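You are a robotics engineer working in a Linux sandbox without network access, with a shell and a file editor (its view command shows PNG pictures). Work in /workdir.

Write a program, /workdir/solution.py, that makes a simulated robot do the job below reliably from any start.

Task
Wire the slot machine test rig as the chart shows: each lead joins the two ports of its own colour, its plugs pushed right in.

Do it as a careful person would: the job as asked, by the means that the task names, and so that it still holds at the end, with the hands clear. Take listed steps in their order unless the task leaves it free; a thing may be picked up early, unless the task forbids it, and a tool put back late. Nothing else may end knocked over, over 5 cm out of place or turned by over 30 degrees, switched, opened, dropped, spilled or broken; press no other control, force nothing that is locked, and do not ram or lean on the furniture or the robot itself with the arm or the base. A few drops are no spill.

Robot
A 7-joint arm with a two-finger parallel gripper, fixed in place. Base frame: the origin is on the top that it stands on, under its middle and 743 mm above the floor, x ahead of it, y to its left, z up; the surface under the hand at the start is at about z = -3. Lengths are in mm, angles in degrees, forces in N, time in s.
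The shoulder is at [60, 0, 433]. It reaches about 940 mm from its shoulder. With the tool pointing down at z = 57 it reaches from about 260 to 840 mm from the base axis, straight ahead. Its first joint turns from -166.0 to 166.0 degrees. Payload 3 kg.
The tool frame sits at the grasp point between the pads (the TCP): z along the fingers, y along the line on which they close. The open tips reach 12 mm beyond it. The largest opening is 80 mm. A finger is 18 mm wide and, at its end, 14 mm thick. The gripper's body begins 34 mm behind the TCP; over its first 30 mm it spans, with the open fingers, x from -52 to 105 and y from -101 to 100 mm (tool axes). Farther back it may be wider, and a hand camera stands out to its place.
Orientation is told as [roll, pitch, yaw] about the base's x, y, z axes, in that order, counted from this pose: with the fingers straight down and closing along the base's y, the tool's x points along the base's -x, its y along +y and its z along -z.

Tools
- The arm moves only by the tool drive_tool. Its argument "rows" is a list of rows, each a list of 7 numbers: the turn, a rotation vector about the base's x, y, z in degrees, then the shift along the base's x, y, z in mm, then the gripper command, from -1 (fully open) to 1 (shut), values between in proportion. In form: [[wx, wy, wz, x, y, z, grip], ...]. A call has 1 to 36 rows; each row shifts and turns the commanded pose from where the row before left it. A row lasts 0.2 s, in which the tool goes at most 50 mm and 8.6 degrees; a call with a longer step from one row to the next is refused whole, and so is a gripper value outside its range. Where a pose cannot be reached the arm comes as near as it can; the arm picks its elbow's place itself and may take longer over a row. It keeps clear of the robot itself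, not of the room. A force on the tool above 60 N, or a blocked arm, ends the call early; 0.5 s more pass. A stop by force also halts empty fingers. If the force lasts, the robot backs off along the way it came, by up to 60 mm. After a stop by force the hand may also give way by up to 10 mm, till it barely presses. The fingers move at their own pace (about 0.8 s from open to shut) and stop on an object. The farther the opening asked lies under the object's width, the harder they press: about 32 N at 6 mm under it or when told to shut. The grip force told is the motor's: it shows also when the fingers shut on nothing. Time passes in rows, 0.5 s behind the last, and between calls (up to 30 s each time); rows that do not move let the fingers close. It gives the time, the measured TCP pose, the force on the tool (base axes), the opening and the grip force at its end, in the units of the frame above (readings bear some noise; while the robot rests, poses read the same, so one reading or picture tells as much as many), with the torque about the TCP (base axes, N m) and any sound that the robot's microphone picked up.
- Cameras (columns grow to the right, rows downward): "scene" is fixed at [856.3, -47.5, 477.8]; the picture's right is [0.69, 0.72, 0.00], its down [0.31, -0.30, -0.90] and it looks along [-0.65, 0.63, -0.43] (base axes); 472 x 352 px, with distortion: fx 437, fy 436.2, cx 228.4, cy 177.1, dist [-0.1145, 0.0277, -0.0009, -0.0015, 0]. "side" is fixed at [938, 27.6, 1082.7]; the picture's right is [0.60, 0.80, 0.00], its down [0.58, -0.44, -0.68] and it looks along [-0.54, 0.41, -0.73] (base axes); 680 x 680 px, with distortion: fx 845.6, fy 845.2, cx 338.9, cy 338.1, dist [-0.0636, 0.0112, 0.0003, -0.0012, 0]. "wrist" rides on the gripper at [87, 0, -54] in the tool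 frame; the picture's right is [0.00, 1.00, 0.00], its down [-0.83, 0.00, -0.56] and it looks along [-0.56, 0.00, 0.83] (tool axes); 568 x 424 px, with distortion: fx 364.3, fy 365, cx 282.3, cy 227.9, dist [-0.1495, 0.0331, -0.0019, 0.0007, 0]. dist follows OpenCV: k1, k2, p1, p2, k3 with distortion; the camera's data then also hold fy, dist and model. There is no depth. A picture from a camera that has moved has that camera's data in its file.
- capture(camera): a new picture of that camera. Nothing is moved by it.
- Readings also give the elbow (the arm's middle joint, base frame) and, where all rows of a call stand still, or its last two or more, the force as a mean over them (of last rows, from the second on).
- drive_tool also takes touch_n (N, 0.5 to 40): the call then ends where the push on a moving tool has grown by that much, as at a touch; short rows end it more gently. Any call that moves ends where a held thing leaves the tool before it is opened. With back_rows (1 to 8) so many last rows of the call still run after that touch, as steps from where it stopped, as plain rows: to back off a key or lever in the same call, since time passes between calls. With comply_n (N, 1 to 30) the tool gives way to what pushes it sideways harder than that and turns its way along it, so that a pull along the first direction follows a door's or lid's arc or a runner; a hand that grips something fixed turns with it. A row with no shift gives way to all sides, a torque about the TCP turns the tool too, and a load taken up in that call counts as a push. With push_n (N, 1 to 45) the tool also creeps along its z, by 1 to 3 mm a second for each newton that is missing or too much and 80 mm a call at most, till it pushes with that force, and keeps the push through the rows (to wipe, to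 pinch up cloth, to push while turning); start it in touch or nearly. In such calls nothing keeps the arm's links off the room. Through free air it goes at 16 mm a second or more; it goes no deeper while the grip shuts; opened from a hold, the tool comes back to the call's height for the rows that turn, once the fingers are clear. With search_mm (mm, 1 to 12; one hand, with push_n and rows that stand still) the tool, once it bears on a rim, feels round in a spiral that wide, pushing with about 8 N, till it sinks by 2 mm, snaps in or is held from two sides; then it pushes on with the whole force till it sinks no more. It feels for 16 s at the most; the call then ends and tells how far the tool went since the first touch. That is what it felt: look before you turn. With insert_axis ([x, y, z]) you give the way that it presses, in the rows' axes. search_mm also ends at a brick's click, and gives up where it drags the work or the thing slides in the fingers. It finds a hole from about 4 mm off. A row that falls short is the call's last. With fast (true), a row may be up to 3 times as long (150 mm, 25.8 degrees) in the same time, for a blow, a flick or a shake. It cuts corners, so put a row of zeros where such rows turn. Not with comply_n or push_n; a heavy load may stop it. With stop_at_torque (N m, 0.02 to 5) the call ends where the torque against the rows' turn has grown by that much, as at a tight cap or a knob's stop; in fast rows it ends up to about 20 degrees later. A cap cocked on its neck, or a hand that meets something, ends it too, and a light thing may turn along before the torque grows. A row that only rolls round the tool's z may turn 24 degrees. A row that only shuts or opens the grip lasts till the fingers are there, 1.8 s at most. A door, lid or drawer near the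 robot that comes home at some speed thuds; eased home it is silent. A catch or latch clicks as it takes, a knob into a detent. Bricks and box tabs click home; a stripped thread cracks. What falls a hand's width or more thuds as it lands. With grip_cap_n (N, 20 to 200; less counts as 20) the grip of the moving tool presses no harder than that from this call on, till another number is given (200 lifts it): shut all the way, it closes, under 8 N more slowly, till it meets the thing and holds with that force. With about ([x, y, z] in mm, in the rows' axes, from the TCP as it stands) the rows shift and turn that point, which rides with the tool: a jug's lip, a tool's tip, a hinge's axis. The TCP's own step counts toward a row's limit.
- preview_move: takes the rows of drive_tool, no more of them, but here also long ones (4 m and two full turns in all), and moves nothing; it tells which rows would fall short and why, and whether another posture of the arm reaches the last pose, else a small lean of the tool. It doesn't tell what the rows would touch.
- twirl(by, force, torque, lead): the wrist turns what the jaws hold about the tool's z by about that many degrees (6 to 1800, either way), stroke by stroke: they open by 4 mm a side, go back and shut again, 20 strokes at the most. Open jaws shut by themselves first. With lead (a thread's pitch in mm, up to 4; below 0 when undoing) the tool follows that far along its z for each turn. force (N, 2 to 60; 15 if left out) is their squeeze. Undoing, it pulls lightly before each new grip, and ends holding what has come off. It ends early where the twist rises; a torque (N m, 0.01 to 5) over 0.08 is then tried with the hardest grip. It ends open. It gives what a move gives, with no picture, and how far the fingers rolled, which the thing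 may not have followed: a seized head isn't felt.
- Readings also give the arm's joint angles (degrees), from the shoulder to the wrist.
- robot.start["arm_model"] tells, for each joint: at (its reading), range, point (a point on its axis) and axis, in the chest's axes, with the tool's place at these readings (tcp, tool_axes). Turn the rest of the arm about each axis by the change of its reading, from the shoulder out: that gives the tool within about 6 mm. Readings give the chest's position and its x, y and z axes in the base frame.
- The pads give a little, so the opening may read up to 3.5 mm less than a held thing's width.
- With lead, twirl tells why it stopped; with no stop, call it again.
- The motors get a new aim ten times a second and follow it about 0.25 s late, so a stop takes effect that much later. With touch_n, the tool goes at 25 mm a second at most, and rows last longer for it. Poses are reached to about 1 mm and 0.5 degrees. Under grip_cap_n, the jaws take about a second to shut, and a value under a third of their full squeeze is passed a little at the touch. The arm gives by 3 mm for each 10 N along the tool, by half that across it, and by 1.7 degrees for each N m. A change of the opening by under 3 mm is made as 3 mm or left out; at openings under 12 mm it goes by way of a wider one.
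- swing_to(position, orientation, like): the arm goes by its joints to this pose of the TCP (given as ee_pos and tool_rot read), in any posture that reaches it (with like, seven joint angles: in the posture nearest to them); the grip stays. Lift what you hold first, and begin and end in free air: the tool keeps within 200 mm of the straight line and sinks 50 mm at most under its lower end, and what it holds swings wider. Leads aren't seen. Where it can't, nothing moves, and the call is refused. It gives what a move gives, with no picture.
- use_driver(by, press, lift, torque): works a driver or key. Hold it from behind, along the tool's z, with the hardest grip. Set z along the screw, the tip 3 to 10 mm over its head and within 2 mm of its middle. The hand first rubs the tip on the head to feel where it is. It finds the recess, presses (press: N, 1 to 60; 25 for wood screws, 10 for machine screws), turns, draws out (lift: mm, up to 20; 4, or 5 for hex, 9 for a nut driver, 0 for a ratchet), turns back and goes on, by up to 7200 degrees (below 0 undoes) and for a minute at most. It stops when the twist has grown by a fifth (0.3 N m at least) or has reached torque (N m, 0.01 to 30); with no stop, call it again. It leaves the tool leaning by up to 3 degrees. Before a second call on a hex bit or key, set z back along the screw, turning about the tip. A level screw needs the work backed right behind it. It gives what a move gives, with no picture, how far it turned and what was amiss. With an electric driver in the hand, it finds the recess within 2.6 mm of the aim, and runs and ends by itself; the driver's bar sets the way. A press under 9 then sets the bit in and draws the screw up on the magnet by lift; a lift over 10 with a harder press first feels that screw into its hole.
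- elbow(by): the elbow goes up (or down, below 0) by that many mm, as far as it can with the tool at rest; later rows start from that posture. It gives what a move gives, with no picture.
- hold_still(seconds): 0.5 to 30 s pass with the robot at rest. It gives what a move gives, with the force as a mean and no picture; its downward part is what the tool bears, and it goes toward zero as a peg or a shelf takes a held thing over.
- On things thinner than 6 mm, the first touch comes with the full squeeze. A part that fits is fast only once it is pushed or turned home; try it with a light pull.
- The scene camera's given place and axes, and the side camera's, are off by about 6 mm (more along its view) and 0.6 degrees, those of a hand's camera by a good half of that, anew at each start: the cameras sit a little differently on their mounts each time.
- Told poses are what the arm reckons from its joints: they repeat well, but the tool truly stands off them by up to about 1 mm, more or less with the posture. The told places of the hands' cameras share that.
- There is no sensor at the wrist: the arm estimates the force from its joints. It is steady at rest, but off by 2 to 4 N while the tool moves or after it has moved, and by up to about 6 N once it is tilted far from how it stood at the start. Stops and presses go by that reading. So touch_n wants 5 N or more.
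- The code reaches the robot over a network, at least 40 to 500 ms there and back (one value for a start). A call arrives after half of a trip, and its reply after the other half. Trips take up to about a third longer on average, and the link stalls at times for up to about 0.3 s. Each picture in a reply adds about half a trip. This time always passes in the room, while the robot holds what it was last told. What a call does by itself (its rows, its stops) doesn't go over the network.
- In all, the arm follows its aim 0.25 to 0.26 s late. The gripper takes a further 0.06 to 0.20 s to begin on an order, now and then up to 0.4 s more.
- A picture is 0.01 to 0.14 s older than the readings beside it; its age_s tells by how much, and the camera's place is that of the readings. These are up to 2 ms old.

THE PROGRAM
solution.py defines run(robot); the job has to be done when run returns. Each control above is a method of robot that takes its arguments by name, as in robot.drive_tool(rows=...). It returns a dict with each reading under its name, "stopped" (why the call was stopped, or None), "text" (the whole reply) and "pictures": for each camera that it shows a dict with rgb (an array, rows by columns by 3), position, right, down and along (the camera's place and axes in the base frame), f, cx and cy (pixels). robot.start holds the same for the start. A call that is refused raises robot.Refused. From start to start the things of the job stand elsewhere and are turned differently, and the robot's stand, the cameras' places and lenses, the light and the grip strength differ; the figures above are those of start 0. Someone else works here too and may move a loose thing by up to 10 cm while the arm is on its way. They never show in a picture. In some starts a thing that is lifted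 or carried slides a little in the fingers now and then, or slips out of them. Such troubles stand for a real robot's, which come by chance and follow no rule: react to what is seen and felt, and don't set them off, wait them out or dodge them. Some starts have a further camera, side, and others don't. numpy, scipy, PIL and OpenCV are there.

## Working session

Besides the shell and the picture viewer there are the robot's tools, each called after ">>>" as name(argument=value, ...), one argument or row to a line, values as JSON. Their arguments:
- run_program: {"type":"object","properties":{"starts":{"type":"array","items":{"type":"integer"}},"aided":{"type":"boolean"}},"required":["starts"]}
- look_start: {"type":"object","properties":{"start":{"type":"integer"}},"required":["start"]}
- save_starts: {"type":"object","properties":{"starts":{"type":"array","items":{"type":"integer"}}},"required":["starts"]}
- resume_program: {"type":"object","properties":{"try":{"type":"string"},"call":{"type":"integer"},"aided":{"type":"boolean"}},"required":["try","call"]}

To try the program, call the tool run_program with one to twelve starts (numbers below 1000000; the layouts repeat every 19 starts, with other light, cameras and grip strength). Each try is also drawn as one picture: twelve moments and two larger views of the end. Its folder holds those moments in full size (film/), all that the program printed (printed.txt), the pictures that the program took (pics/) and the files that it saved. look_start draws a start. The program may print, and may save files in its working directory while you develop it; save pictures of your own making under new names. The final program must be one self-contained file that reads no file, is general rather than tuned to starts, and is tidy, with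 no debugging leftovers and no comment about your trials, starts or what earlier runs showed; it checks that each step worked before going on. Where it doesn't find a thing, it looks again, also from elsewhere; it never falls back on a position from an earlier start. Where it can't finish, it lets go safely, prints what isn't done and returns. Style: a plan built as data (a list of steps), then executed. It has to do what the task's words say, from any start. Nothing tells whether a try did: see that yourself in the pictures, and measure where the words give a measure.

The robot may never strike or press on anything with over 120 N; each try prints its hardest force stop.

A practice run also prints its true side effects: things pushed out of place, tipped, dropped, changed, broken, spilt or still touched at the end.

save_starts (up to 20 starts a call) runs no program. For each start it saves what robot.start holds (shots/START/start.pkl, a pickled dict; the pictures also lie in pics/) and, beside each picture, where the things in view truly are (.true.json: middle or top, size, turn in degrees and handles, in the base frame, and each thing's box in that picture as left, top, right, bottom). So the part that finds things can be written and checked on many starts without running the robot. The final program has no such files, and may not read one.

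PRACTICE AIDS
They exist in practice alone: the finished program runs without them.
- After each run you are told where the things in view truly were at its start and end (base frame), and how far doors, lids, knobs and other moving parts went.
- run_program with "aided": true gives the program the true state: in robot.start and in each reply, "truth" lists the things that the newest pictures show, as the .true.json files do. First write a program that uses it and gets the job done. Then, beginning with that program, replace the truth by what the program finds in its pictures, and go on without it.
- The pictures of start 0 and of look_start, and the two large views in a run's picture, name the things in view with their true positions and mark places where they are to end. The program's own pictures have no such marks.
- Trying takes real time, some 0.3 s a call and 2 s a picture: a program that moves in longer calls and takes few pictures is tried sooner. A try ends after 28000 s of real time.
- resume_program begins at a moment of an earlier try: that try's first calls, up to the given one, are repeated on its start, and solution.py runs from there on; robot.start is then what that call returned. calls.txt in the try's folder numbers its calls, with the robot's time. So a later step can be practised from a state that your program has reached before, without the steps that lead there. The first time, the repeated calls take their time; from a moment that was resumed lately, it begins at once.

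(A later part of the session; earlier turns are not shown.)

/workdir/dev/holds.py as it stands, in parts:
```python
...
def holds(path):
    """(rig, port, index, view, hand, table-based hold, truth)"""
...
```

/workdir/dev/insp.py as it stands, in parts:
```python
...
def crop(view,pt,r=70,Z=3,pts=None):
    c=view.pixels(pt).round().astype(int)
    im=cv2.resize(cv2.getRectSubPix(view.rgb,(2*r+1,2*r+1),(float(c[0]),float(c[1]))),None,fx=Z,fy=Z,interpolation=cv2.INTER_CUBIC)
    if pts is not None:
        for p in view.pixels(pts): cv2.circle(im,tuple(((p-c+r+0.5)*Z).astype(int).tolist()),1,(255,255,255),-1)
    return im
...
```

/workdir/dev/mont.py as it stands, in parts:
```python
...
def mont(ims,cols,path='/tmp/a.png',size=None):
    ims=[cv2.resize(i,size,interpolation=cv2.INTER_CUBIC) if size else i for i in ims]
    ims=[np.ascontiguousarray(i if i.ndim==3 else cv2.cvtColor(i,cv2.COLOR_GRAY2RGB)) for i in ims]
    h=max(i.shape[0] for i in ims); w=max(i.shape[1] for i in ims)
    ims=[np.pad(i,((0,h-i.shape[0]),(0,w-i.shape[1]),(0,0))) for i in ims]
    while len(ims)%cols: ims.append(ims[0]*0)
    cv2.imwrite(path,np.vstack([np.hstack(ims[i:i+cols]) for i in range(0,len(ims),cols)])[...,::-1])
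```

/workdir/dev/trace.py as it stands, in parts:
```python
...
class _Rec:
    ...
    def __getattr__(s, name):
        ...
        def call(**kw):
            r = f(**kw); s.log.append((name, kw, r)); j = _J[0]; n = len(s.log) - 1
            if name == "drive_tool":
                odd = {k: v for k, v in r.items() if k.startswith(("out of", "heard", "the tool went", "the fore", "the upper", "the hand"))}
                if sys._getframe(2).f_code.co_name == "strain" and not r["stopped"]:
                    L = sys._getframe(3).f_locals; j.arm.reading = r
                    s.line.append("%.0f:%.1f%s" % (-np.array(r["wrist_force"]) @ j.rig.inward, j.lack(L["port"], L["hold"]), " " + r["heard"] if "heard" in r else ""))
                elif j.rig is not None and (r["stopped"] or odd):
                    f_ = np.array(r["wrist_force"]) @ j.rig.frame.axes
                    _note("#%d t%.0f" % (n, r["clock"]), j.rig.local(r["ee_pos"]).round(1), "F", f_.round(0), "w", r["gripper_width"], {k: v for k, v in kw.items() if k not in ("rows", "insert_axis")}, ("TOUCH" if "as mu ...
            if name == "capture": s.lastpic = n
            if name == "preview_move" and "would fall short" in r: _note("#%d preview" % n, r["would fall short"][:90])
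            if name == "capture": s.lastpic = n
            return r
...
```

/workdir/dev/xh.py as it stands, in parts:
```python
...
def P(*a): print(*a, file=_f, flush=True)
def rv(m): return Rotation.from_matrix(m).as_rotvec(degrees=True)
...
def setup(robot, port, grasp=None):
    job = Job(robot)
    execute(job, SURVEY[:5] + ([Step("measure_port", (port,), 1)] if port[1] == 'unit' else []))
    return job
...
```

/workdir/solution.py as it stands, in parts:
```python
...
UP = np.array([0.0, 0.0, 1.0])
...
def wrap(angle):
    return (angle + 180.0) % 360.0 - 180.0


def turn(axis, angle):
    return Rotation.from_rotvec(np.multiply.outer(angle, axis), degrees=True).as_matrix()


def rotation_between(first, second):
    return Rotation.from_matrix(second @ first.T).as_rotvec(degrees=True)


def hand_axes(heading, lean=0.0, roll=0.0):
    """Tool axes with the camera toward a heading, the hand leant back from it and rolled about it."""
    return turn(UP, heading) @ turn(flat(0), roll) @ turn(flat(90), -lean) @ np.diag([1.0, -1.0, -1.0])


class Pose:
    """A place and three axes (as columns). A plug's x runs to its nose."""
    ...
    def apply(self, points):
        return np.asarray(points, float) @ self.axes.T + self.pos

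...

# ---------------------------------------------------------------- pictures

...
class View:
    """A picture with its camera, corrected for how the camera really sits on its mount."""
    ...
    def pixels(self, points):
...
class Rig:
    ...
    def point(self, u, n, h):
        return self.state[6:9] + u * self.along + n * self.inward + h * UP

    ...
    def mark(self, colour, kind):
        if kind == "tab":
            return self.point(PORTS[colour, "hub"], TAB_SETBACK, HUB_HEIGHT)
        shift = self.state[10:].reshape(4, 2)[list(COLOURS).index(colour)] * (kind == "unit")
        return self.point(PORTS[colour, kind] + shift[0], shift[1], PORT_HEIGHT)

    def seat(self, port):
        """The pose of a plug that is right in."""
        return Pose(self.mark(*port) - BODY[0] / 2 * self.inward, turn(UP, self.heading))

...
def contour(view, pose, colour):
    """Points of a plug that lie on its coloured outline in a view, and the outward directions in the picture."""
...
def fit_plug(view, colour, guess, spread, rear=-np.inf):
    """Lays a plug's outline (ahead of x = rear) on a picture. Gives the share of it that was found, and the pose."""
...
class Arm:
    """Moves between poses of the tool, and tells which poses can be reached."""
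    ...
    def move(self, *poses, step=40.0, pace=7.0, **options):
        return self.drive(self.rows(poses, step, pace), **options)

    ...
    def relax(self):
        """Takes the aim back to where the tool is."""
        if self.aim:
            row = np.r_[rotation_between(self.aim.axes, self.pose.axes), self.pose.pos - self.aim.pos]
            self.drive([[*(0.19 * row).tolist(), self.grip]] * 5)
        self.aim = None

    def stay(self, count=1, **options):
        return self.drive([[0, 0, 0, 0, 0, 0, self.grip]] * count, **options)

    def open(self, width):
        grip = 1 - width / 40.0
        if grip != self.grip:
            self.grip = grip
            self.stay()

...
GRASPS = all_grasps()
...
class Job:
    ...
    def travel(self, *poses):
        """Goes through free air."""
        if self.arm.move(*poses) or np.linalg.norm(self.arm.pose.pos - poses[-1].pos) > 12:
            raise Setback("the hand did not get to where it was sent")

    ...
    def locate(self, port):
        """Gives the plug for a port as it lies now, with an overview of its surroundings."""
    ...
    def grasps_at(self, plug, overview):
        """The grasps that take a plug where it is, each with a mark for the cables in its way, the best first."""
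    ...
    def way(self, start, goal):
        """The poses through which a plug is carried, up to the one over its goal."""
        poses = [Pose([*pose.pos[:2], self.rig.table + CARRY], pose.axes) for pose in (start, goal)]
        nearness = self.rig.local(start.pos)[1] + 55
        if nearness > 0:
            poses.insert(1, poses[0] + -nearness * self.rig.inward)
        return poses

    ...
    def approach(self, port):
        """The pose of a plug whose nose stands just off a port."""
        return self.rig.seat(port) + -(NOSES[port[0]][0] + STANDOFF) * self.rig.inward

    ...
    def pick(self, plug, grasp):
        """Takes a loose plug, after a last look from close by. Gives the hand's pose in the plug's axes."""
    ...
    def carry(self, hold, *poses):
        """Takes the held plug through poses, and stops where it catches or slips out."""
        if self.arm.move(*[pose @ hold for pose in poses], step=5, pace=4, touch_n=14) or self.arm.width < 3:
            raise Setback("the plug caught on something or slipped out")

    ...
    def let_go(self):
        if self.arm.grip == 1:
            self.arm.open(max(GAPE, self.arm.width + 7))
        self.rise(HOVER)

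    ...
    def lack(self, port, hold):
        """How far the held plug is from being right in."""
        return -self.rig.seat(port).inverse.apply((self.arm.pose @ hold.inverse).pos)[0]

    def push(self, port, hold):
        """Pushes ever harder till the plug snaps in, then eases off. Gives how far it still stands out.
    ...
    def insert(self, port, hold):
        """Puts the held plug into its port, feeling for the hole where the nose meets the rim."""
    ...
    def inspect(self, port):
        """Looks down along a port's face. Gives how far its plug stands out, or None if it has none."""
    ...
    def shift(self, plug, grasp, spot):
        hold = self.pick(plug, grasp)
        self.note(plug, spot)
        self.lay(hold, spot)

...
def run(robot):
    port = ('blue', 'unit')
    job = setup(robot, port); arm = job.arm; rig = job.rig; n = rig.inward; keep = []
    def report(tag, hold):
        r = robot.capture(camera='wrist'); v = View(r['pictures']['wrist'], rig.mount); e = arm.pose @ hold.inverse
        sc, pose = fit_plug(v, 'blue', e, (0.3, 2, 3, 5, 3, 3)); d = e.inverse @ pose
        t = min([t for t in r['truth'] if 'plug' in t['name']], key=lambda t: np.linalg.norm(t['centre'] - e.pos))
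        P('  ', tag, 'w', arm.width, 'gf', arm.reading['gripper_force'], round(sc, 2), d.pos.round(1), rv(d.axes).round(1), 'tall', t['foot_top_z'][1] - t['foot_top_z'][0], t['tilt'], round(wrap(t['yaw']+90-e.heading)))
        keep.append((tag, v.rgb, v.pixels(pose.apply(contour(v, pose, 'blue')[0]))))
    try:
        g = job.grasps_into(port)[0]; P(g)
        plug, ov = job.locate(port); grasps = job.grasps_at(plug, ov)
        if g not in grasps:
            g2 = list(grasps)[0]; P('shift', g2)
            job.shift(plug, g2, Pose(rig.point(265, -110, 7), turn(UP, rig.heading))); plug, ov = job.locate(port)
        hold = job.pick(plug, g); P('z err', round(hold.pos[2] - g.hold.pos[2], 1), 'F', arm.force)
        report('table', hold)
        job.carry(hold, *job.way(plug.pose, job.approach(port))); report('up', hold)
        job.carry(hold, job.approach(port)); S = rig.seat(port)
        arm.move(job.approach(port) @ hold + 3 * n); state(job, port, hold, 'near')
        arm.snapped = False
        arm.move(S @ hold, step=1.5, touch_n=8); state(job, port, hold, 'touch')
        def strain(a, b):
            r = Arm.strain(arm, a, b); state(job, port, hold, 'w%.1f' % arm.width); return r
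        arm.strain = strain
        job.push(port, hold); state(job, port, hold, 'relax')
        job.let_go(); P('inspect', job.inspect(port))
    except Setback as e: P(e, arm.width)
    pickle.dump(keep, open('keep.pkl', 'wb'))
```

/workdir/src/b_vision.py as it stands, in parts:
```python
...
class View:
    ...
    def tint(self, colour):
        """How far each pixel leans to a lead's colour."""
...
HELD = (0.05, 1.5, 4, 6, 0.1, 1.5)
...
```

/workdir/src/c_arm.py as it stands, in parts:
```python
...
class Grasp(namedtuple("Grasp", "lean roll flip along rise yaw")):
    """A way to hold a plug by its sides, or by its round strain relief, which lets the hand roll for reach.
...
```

>>> run_program(
  starts=[2,13,9],
  aided=true,
)

```text
start 2: the program crashed; ended at 26 s after 22 calls; force stops 0; side effects: none; picture: runs/021_start2/film.png
truly, at the start (base frame, mm): red lead middle [341.0, -388.0, 0.0]; red plug middle [557.0, -393.0, 4.0], turned -59.0 degrees; red plug middle [132.0, -312.0, 4.0], turned 47.0 degrees; yellow lead middle [345.0, -333.0, 0.0]; yellow plug middle [396.0, -266.0, 4.0], turned 6.0 degrees; yellow plug middle [288.0, -260.0, 4.0], turned 3.0 degrees; green lead middle [631.0, -358.0, 3.0]; green plug middle [555.0, -306.0, 5.0], turned 14.0 degrees; green plug middle [699.0, -278.0, 4.0], turned -15.0 degrees; blue lead middle [668.0, -348.0, 0.0]; blue plug middle [511.0, -257.0, 4.0], turned 5.0 degrees; blue plug middle [827.0, -253.0, 4.0], turned -8.0 degrees; salami baguette middle [-81.0, -282.0, 20.0], turned 5.0 degrees
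truly, at the end (base frame, mm): red lead middle [341.0, -388.0, 0.0]; red plug middle [557.0, -393.0, 4.0], turned -59.0 degrees; red plug middle [132.0, -312.0, 4.0], turned 47.0 degrees; yellow lead middle [345.0, -333.0, 0.0]; yellow plug middle [396.0, -266.0, 4.0], turned 6.0 degrees; yellow plug middle [288.0, -260.0, 4.0], turned 3.0 degrees; green lead middle [631.0, -358.0, 3.0]; green plug middle [555.0, -306.0, 5.0], turned 14.0 degrees; green plug middle [699.0, -278.0, 4.0], turned -15.0 degrees; blue lead middle [668.0, -348.0, 0.0]; blue plug middle [511.0, -257.0, 4.0], turned 5.0 degrees; blue plug middle [827.0, -253.0, 4.0], turned -8.0 degrees; wiring chart middle [609.0, 97.0, 130.0], turned -12.0 degrees
Traceback (most recent call last):
  File "solution.py", line 1273, in run
    g = job.grasps_into(port)[0]; P(g)
        ~~~~~~~~~~~~~~~~~~~~~^^^
IndexError: list index out of range

start 13: the program ran to its end; ended at 98 s after 76 calls; force stops 0; side effects: none; picture: runs/021_start13/film.png
truly, at the start (base frame, mm): red lead middle [449.0, 292.0, -3.0]; red plug middle [308.0, 393.0, 3.0], turned 102.0 degrees; red plug middle [386.0, 137.0, 3.0], turned 122.0 degrees; yellow lead middle [391.0, 298.0, -1.0]; yellow plug middle [316.0, 337.0, 3.0], turned 98.0 degrees; yellow plug middle [326.0, 271.0, 3.0], turned 69.0 degrees; green lead middle [418.0, 543.0, -1.0]; green plug middle [344.0, 528.0, 3.0], turned 43.0 degrees; green plug middle [378.0, 631.0, 3.0], turned 60.0 degrees; blue lead middle [473.0, 513.0, -3.0]; blue plug middle [304.0, 451.0, 3.0], turned 48.0 degrees; blue plug middle [482.0, 688.0, 3.0], turned 48.0 degrees; wiring chart middle [-34.0, 463.0, 128.0], turned 90.0 degrees
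truly, at the end (base frame, mm): red lead middle [449.0, 292.0, -3.0]; red plug middle [308.0, 393.0, 3.0], turned 102.0 degrees; red plug middle [386.0, 137.0, 3.0], turned 122.0 degrees; yellow lead middle [391.0, 298.0, -1.0]; yellow plug middle [316.0, 337.0, 3.0], turned 98.0 degrees; yellow plug middle [326.0, 271.0, 3.0], turned 69.0 degrees; green lead middle [418.0, 543.0, -1.0]; green plug middle [344.0, 528.0, 3.0], turned 43.0 degrees; green plug middle [378.0, 631.0, 3.0], turned 60.0 degrees; blue lead middle [416.0, 607.0, 0.0]; blue plug middle [308.0, 458.0, 3.0], turned 76.0 degrees; blue plug middle [354.0, 783.0, 3.0], turned 70.0 degrees

start 9: the program ran to its end; ended at 76 s after 49 calls; force stops 0; side effects: none; picture: runs/021_start9/film.png
truly, at the start (base frame, mm): red lead middle [190.0, -470.0, -1.0]; red plug middle [348.0, -461.0, 6.0], turned -15.0 degrees; red plug middle [91.0, -299.0, 6.0], turned -7.0 degrees; yellow lead middle [209.0, -426.0, 1.0]; yellow plug middle [278.0, -406.0, 6.0], turned -24.0 degrees; yellow plug middle [221.0, -334.0, 6.0], turned -40.0 degrees; green lead middle [544.0, -493.0, 1.0]; green plug middle [509.0, -429.0, 6.0], turned -2.0 degrees; green plug middle [623.0, -434.0, 6.0], turned -62.0 degrees; blue lead middle [538.0, -529.0, 1.0]; blue plug middle [387.0, -398.0, 6.0], turned 18.0 degrees; blue plug middle [720.0, -488.0, 6.0], turned -27.0 degrees
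truly, at the end (base frame, mm): red lead middle [190.0, -470.0, -1.0]; red plug middle [348.0, -461.0, 6.0], turned -15.0 degrees; red plug middle [91.0, -299.0, 6.0], turned -7.0 degrees; yellow lead middle [209.0, -426.0, 1.0]; yellow plug middle [278.0, -406.0, 6.0], turned -24.0 degrees; yellow plug middle [221.0, -334.0, 6.0], turned -40.0 degrees; green lead middle [544.0, -493.0, 1.0]; green plug middle [509.0, -429.0, 6.0], turned -2.0 degrees; green plug middle [623.0, -434.0, 6.0], turned -62.0 degrees; blue lead middle [502.0, -531.0, 1.0]; blue plug middle [383.0, -398.0, 6.0], turned 1.0 degrees; blue plug middle [655.0, -468.0, 6.0], turned -8.0 degrees
```

```bash
cd /workdir && for s in 2 13 9; do echo == $s; cat runs/021_start$s/say.txt | tr -s ' ' | cut -c1-130; done
```

```text
== 2
== 13
Grasp(lean=0, roll=-21, flip=0, along=-26, rise=0, yaw=0)
shift Grasp(lean=0, roll=-12, flip=0, along=-4, rise=0, yaw=0)
z err 0.8 F [1.3 1. 2.5]
 table w 7.0 gf 50.9 0.89 [ 0.9 1.2 -0. ] [3.4 0.3 1.6] tall 15.0 90 3
 up w 6.2 gf 51.3 0.76 [ 0.1 -1.1 -4.1] [-1.4 8.1 -3.1] tall 24.0 80 -2
near lack 12.6 tipyz [0.3 0.1] rot [-0.1 -0.3 0.3] F [-1. 1. -0.] Tm [-0.15 -0.11 0.19] 
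touch lack 9.9 tipyz [0. 0.7] rot [ 0.1 0.4 -0.1] F [-1. 1. -1.] Tm [-0.16 -0.16 0.11] in row 6: the force on the tool 
w6.2 lack 10.0 tipyz [0.3 0. ] rot [0.1 0.1 0.2] F [-8. 0. -0.] Tm [-0.15 -0.18 0.14] 
w6.2 lack 10.0 tipyz [0.3 0.1] rot [ 0.3 0.2 -0.1] F [-12. 1. 1.] Tm [-0.15 -0.11 0.13] 
w6.2 lack 9.9 tipyz [0.6 1.2] rot [-0.2 0.1 -0.6] F [-17. -0. 1.] Tm [-0.01 -0.01 0.15] 
w6.2 lack 9.9 tipyz [0.5 1.3] rot [-0.3 0.3 -0.1] F [-22. 2. 3.] Tm [-0.03 0.01 0.15] 
relax lack 9.9 tipyz [0.2 1. ] rot [-0.1 -0.1 0. ] F [-5. 1. 2.] Tm [-0.06 -0.13 0.15] 
inspect None
== 9
Grasp(lean=-12, roll=-3, flip=0, along=2, rise=4.5, yaw=0)
shift Grasp(lean=0, roll=-18, flip=0, along=-4, rise=0, yaw=0)
something is in the fingers' way 26.9
```

```bash
cd /workdir && cat > dev/x7.py <<'E'
import pickle
def run(robot):
    port = ('blue', 'unit'); hub = ('blue', 'hub')
    job = setup(robot, port); arm = job.arm; rig = job.rig; n = rig.inward; keep = []
    def report(tag, hold):
        r = robot.capture(camera='wrist'); v = View(r['pictures']['wrist'], rig.mount); e = arm.pose @ hold.inverse
        sc, pose = fit_plug(v, 'blue', e, (0.3, 2, 3, 5, 3, 3)); d = e.inverse @ pose
        t = min([t for t in r['truth'] if 'plug' in t['name']], key=lambda t: np.linalg.norm(t['centre'] - e.pos))
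        P('  ', tag, 'w', arm.width, 'gf', arm.reading['gripper_force'], round(sc, 2), d.pos.round(1), rv(d.axes).round(1), 'true', e.inverse.apply(t['centre']).round(1), 'tall', t['foot_top_z'][1] - t['foot_top_z'][0], t['tilt'], round(wrap(t['yaw']+90-e.heading)))
        keep.append((tag, v.rgb, v.pixels(pose.apply(contour(v, pose, 'blue')[0]))))
    line = []
    def note(port, hold): line.append('%.0f:%.1f%s' % (-arm.force @ n, job.lack(port, hold), arm.reading.get('heard', '')))
    def flush(tag): P(tag, *line, 'w', arm.width); line.clear()
    def pull(port, hold):
        S = rig.seat(port)
        for k in range(20):
            spin = 0.8 * rotation_between(arm.pose.axes, (S @ hold).axes); push = -arm.force @ n
            arm.strain(spin, -2 * n + 0.09 * (arm.force + push * n) + np.cross(np.radians(spin), arm.pose.pos - rig.mark(*port))); note(port, hold)
            if job.lack(port, hold) > 6: break
        arm.relax(); flush('pull')
    try:
        plug, ov = job.locate(port); grasps = job.grasps_at(plug, ov)
        g2 = list(grasps)[0]; P('shift', g2)
        job.shift(plug, g2, Pose(rig.point(130, -150, 7), turn(UP, rig.heading))); plug, ov = job.locate(port)
        hold = job.pick(plug, GRASPS[0]); job.carry(hold, *job.way(plug.pose, job.approach(hub))); job.insert(hub, hold); job.let_go()
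        for along, roll, goal in ((-8, -24, hub), (-26.5, -24, hub), (-8, -28, hub), (-8, -24, port)):
            axes = hand_axes(0, 0, roll); hold = Pose([along, 0, 0] - 4 * axes[:, 2], axes); hand = rig.seat(hub) @ hold
            P('==', along, roll)
            arm.open(31); job.travel(hand + -60 * hand.axes[:, 2]); arm.move(hand, step=4, touch_n=8); arm.move(hand); arm.grip, arm.squeeze = 1.0, 200; arm.stay(2)
            report('held', hold); pull(hub, hold); job.carry(hold, job.approach(hub), job.approach(hub) + 28 * UP, job.approach(goal) + 28 * UP); report('out', hold)
            job.carry(hold, job.approach(goal)); S = rig.seat(goal)
            arm.move(job.approach(goal) @ hold + 3 * n); arm.snapped = False
            arm.move(S @ hold, step=1.5, touch_n=8); note(goal, hold)
            def strain(a, b):
                r = Arm.strain(arm, a, b); note(goal, hold); return r
            arm.strain = strain; job.push(goal, hold); del arm.strain; flush('push')
            arm.open(31); arm.move(arm.pose + -30 * hand.axes[:, 2], step=5)
        job.let_go(); P('inspect', job.inspect(port))
    except Setback as e: P(e, arm.width)
    pickle.dump(keep, open('keep.pkl', 'wb'))
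E
cat src/[a-e]_*.py dev/xh.py dev/x7.py > solution.py; python3 -m py_compile solution.py
```

```text
(no output)
```

>>> run_program(
  starts=[2,13,9],
  aided=true,
)

```text
start 2: the program ran to its end; ended at 75 s after 52 calls; force stops 0; side effects: rig blue lead b is still touched; picture: runs/022_start2/film.png
truly, at the start (base frame, mm): red lead middle [341.0, -388.0, 0.0]; red plug middle [557.0, -393.0, 4.0], turned -59.0 degrees; red plug middle [132.0, -312.0, 4.0], turned 47.0 degrees; yellow lead middle [345.0, -333.0, 0.0]; yellow plug middle [396.0, -266.0, 4.0], turned 6.0 degrees; yellow plug middle [288.0, -260.0, 4.0], turned 3.0 degrees; green lead middle [631.0, -358.0, 3.0]; green plug middle [555.0, -306.0, 5.0], turned 14.0 degrees; green plug middle [699.0, -278.0, 4.0], turned -15.0 degrees; blue lead middle [668.0, -348.0, 0.0]; blue plug middle [511.0, -257.0, 4.0], turned 5.0 degrees; blue plug middle [827.0, -253.0, 4.0], turned -8.0 degrees; salami baguette middle [-81.0, -282.0, 20.0], turned 5.0 degrees
truly, at the end (base frame, mm): red lead middle [341.0, -388.0, 0.0]; red plug middle [557.0, -394.0, 4.0], turned -59.0 degrees; red plug middle [132.0, -312.0, 4.0], turned 47.0 degrees; yellow lead middle [345.0, -333.0, 0.0]; yellow plug middle [396.0, -266.0, 4.0], turned 6.0 degrees; yellow plug middle [288.0, -260.0, 4.0], turned 3.0 degrees; green lead middle [631.0, -360.0, 0.0]; green plug middle [555.0, -306.0, 4.0], turned 14.0 degrees; green plug middle [698.0, -281.0, 4.0], turned -14.0 degrees; blue lead middle [586.0, -325.0, 12.0]; blue plug middle [511.0, -254.0, 4.0], turned 6.0 degrees; blue plug middle [508.0, -243.0, 70.0], turned 34.0 degrees; wiring chart middle [609.0, 97.0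, 130.0], turned -12.0 degrees

start 13: the program ran to its end; ended at 84 s after 56 calls; force stops 0; side effects: rig blue lead b is still touched; picture: runs/022_start13/film.png
truly, at the start (base frame, mm): red lead middle [449.0, 292.0, -3.0]; red plug middle [308.0, 393.0, 3.0], turned 102.0 degrees; red plug middle [386.0, 137.0, 3.0], turned 122.0 degrees; yellow lead middle [391.0, 298.0, -1.0]; yellow plug middle [316.0, 337.0, 3.0], turned 98.0 degrees; yellow plug middle [326.0, 271.0, 3.0], turned 69.0 degrees; green lead middle [418.0, 543.0, -1.0]; green plug middle [344.0, 528.0, 3.0], turned 43.0 degrees; green plug middle [378.0, 631.0, 3.0], turned 60.0 degrees; blue lead middle [473.0, 513.0, -3.0]; blue plug middle [304.0, 451.0, 3.0], turned 48.0 degrees; blue plug middle [482.0, 688.0, 3.0], turned 48.0 degrees; wiring chart middle [-34.0, 463.0, 128.0], turned 90.0 degrees
truly, at the end (base frame, mm): red lead middle [449.0, 292.0, -3.0]; red plug middle [308.0, 393.0, 3.0], turned 102.0 degrees; red plug middle [386.0, 137.0, 3.0], turned 122.0 degrees; yellow lead middle [391.0, 298.0, -1.0]; yellow plug middle [316.0, 337.0, 3.0], turned 98.0 degrees; yellow plug middle [326.0, 271.0, 3.0], turned 69.0 degrees; green lead middle [418.0, 540.0, -1.0]; green plug middle [344.0, 528.0, 3.0], turned 43.0 degrees; green plug middle [380.0, 629.0, 3.0], turned 57.0 degrees; blue lead middle [420.0, 451.0, 15.0]; blue plug middle [304.0, 455.0, 3.0], turned 50.0 degrees; blue plug middle [303.0, 460.0, 58.0], turned 81.0 degrees; wiring chart middle [-34.0, 463.0, 128.0], turned 90.0 degrees

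start 9: the program ran to its end; ended at 280 s after 186 calls; force stops 0; side effects: none; picture: runs/022_start9/film.png
truly, at the start (base frame, mm): red lead middle [190.0, -470.0, -1.0]; red plug middle [348.0, -461.0, 6.0], turned -15.0 degrees; red plug middle [91.0, -299.0, 6.0], turned -7.0 degrees; yellow lead middle [209.0, -426.0, 1.0]; yellow plug middle [278.0, -406.0, 6.0], turned -24.0 degrees; yellow plug middle [221.0, -334.0, 6.0], turned -40.0 degrees; green lead middle [544.0, -493.0, 1.0]; green plug middle [509.0, -429.0, 6.0], turned -2.0 degrees; green plug middle [623.0, -434.0, 6.0], turned -62.0 degrees; blue lead middle [538.0, -529.0, 1.0]; blue plug middle [387.0, -398.0, 6.0], turned 18.0 degrees; blue plug middle [720.0, -488.0, 6.0], turned -27.0 degrees
truly, at the end (base frame, mm): red lead middle [190.0, -470.0, -1.0]; red plug middle [349.0, -461.0, 6.0], turned -15.0 degrees; red plug middle [91.0, -299.0, 6.0], turned -7.0 degrees; yellow lead middle [209.0, -426.0, 1.0]; yellow plug middle [278.0, -406.0, 6.0], turned -24.0 degrees; yellow plug middle [221.0, -334.0, 6.0], turned -40.0 degrees; green lead middle [542.0, -491.0, 1.0]; green plug middle [489.0, -427.0, 6.0], turned 13.0 degrees; green plug middle [624.0, -433.0, 6.0], turned -64.0 degrees; blue lead middle [587.0, -481.0, 3.0]; blue plug middle [395.0, -400.0, 6.0], turned 41.0 degrees; blue plug middle [753.0, -401.0, 6.0], turned -17.0 degrees
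```

```bash
cd /workdir && for s in 2 13 9; do echo == $s; cat runs/022_start$s/say.txt | tr -s ' ' | cut -c1-230; done
```

```text
== 2
shift Grasp(lean=0, roll=-12, flip=0, along=-4, rise=0, yaw=0)
the plug has moved 27.5
== 13
shift Grasp(lean=0, roll=-12, flip=0, along=-4, rise=0, yaw=0)
the plug has slid in the fingers 18.1
== 9
shift Grasp(lean=0, roll=-18, flip=0, along=-4, rise=0, yaw=0)
== -8 -24
 held w 21.4 gf 55.6 0.24 [ 0.1 -3.5 3.5] [ -4.7 -23.3 -1.9] true [-0.5 0.4 -0.7] tall 15.0 90 -1
pull -1:1.0 -5:1.1 -10:1.1 -10:2.3 -8:4.4 2:12.3pop w 21.3
 out w 21.3 gf 56.3 0.63 [ 0.3 0.3 -0.4] [-1.2 -0.4 0.4] true [-0.9 0.6 -0.5] tall 15.0 91 0
push 1:10.2 6:9.1 11:8.3 16:7.5 21:5.6 24:5.2 19:1.0snap 28:0.9 w 21.3
== -26.5 -24
 held w 7.5 gf 56.1 0.22 [ 0.2 -6.1 -2.3] [-23.7 -20.8 0.6] true [-1.7 0.1 -0.6] tall 15.0 91 -1
pull 1:1.1 -5:1.2 -9:1.1 -10:1.2 -11:2.6 1:11.9pop w 7.5
 out w 7.5 gf 55.7 0.97 [0.7 0.1 0.3] [ 1.2 -0.8 -1.4] true [-1.3 0.9 -0.3] tall 16.0 91 -1
push 3:9.1 6:8.5 11:7.8 17:6.2 22:5.5 24:5.3 21:1.0snap w 7.5
== -8 -28
 held w 21.8 gf 56.5 0.15 [ 0. -4.4 -0.9] [-2.5 -2. 1.6] true [-1.7 0.9 -0.9] tall 15.0 90 0
pull 1:-0.2 -4:-0.1 -6:-0.1 -10:-0.2 -10:2.4 1:11.8pop w 21.7
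 out w 21.7 gf 56.0 0.65 [-0. 0. -0.6] [-0.7 -0.4 1.6] true [-2.4 0.7 -0.5] tall 15.0 90 0
push 4:8.1 7:7.6 11:6.6 19:6.2 20:4.6 24:4.5 29:4.0 28:-0.2snap w 21.7
== -8 -24
 held w 21.4 gf 56.5 0.24 [ 0. -2.1 3.4] [ -6.6 -23.6 -2.7] true [-1.5 0.7 -1. ] tall 15.0 90 0
pull -2:0.0 -6:0.1 -11:0.2 -13:0.2 -12:2.7 0:11.9pop w 21.3
 out w 18.9 gf 55.9 0.94 [-0.2 0.7 1.2] [-27.8 6.7 -0.1] true [-2.5 -0.1 -0.5] tall 24.0 88 0
push 2:9.1 7:9.0 12:9.0 18:8.9 23:8.9 w 18.3
inspect None
```

```bash
cd /workdir && ls runs/022_start13/pics | tail -3; python3 - <<'E'
import sys,glob,json; sys.path.insert(0,'dev')
from holds import *
ims=[]
for rig,i,v,hand,t in holds('020_start13')[:1]:
    ims+= [v.rgb, np.uint8(np.clip(128+100*v.tint('blue'),0,255))]
f=sorted(glob.glob('runs/022_start13/pics/*wrist.png'))[-1]
rgb=cv2.imread(f)[...,::-1]; v.rgb=rgb; v.tints=None
ims+=[rgb,np.uint8(np.clip(128+100*v.tint('blue'),0,255))]
mont(ims,2)
E
```

```text
059_wrist.png
068_wrist.json
068_wrist.png
```

View /tmp/a.png

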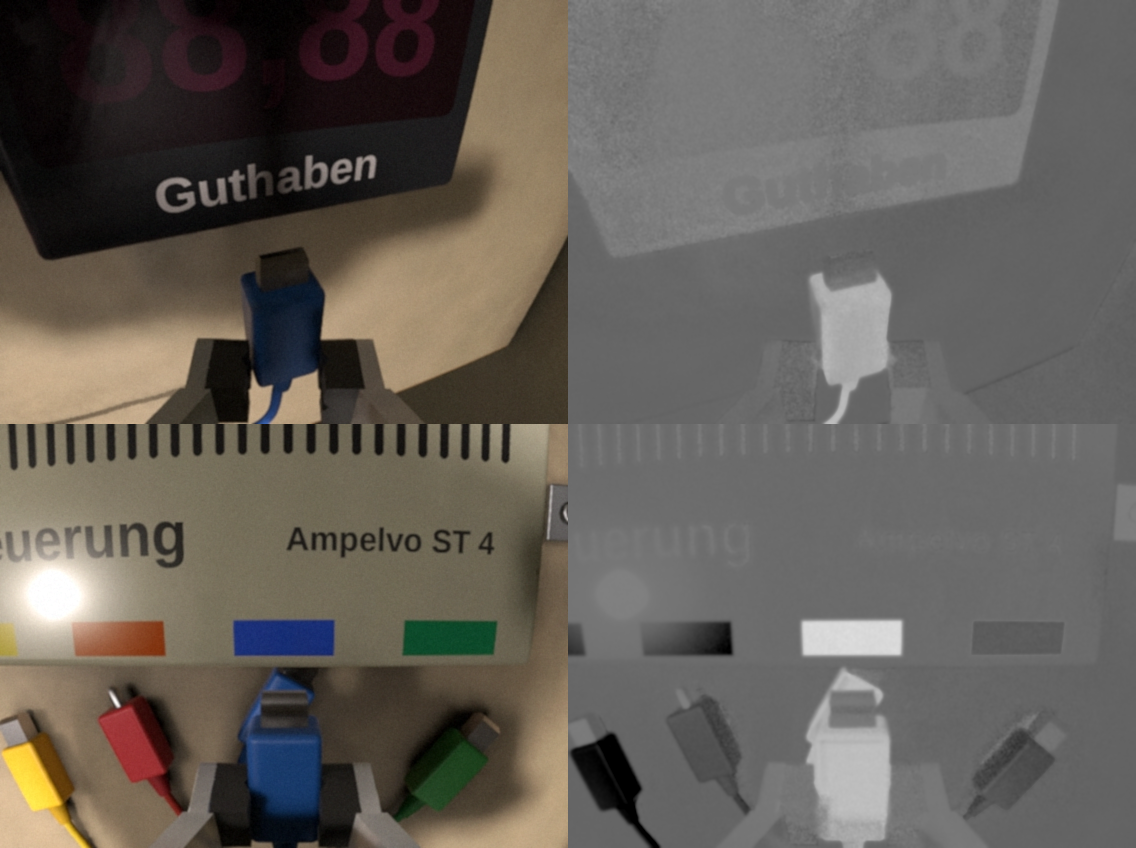

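```bash
cd /workdir && python3 - <<'E'
import sys,glob,json; sys.path.insert(0,'dev')
from holds import *
ims=[]
for rig,i,v,hand,t in holds('020_start13'):
    e=hand@Grasp(0,-19,0,-9,0,0).hold.inverse
    ims.append(crop(v,e.pos,90,2,e.apply(contour(v,e,'blue')[0])))
    for sp,rear in ((HELD,-8),(HELD,-99),((0.05,1.5,4,1,0.1,1.5),-8)):
        sc,p=fit_plug(v,'blue',e,sp,rear); d=e.inverse@p; print(i,round(sc,2),d.pos,rotation_between(np.eye(3),d.axes))
        ims.append(crop(v,e.pos,90,2,p.apply(contour(v,p,'blue')[0])))
mont(ims,4)
E
```

```text
62 0.44 [-0.01  0.79 -1.38] [-4.54  0.    1.32]
62 0.67 [-0.02  0.74 -1.54] [ 0.51 -0.02 -0.32]
62 0.37 [-0.01  0.89 -1.37] [-0.69  0.    1.3 ]
83 0.8 [-0.01 -0.04 -2.01] [-15.58  -0.01   2.82]
83 0.33 [-0.02  0.2  -2.11] [-11.51  -0.02   1.86]
83 0.3 [-0.01  0.55 -2.08] [-1.5  -0.    1.72]
```

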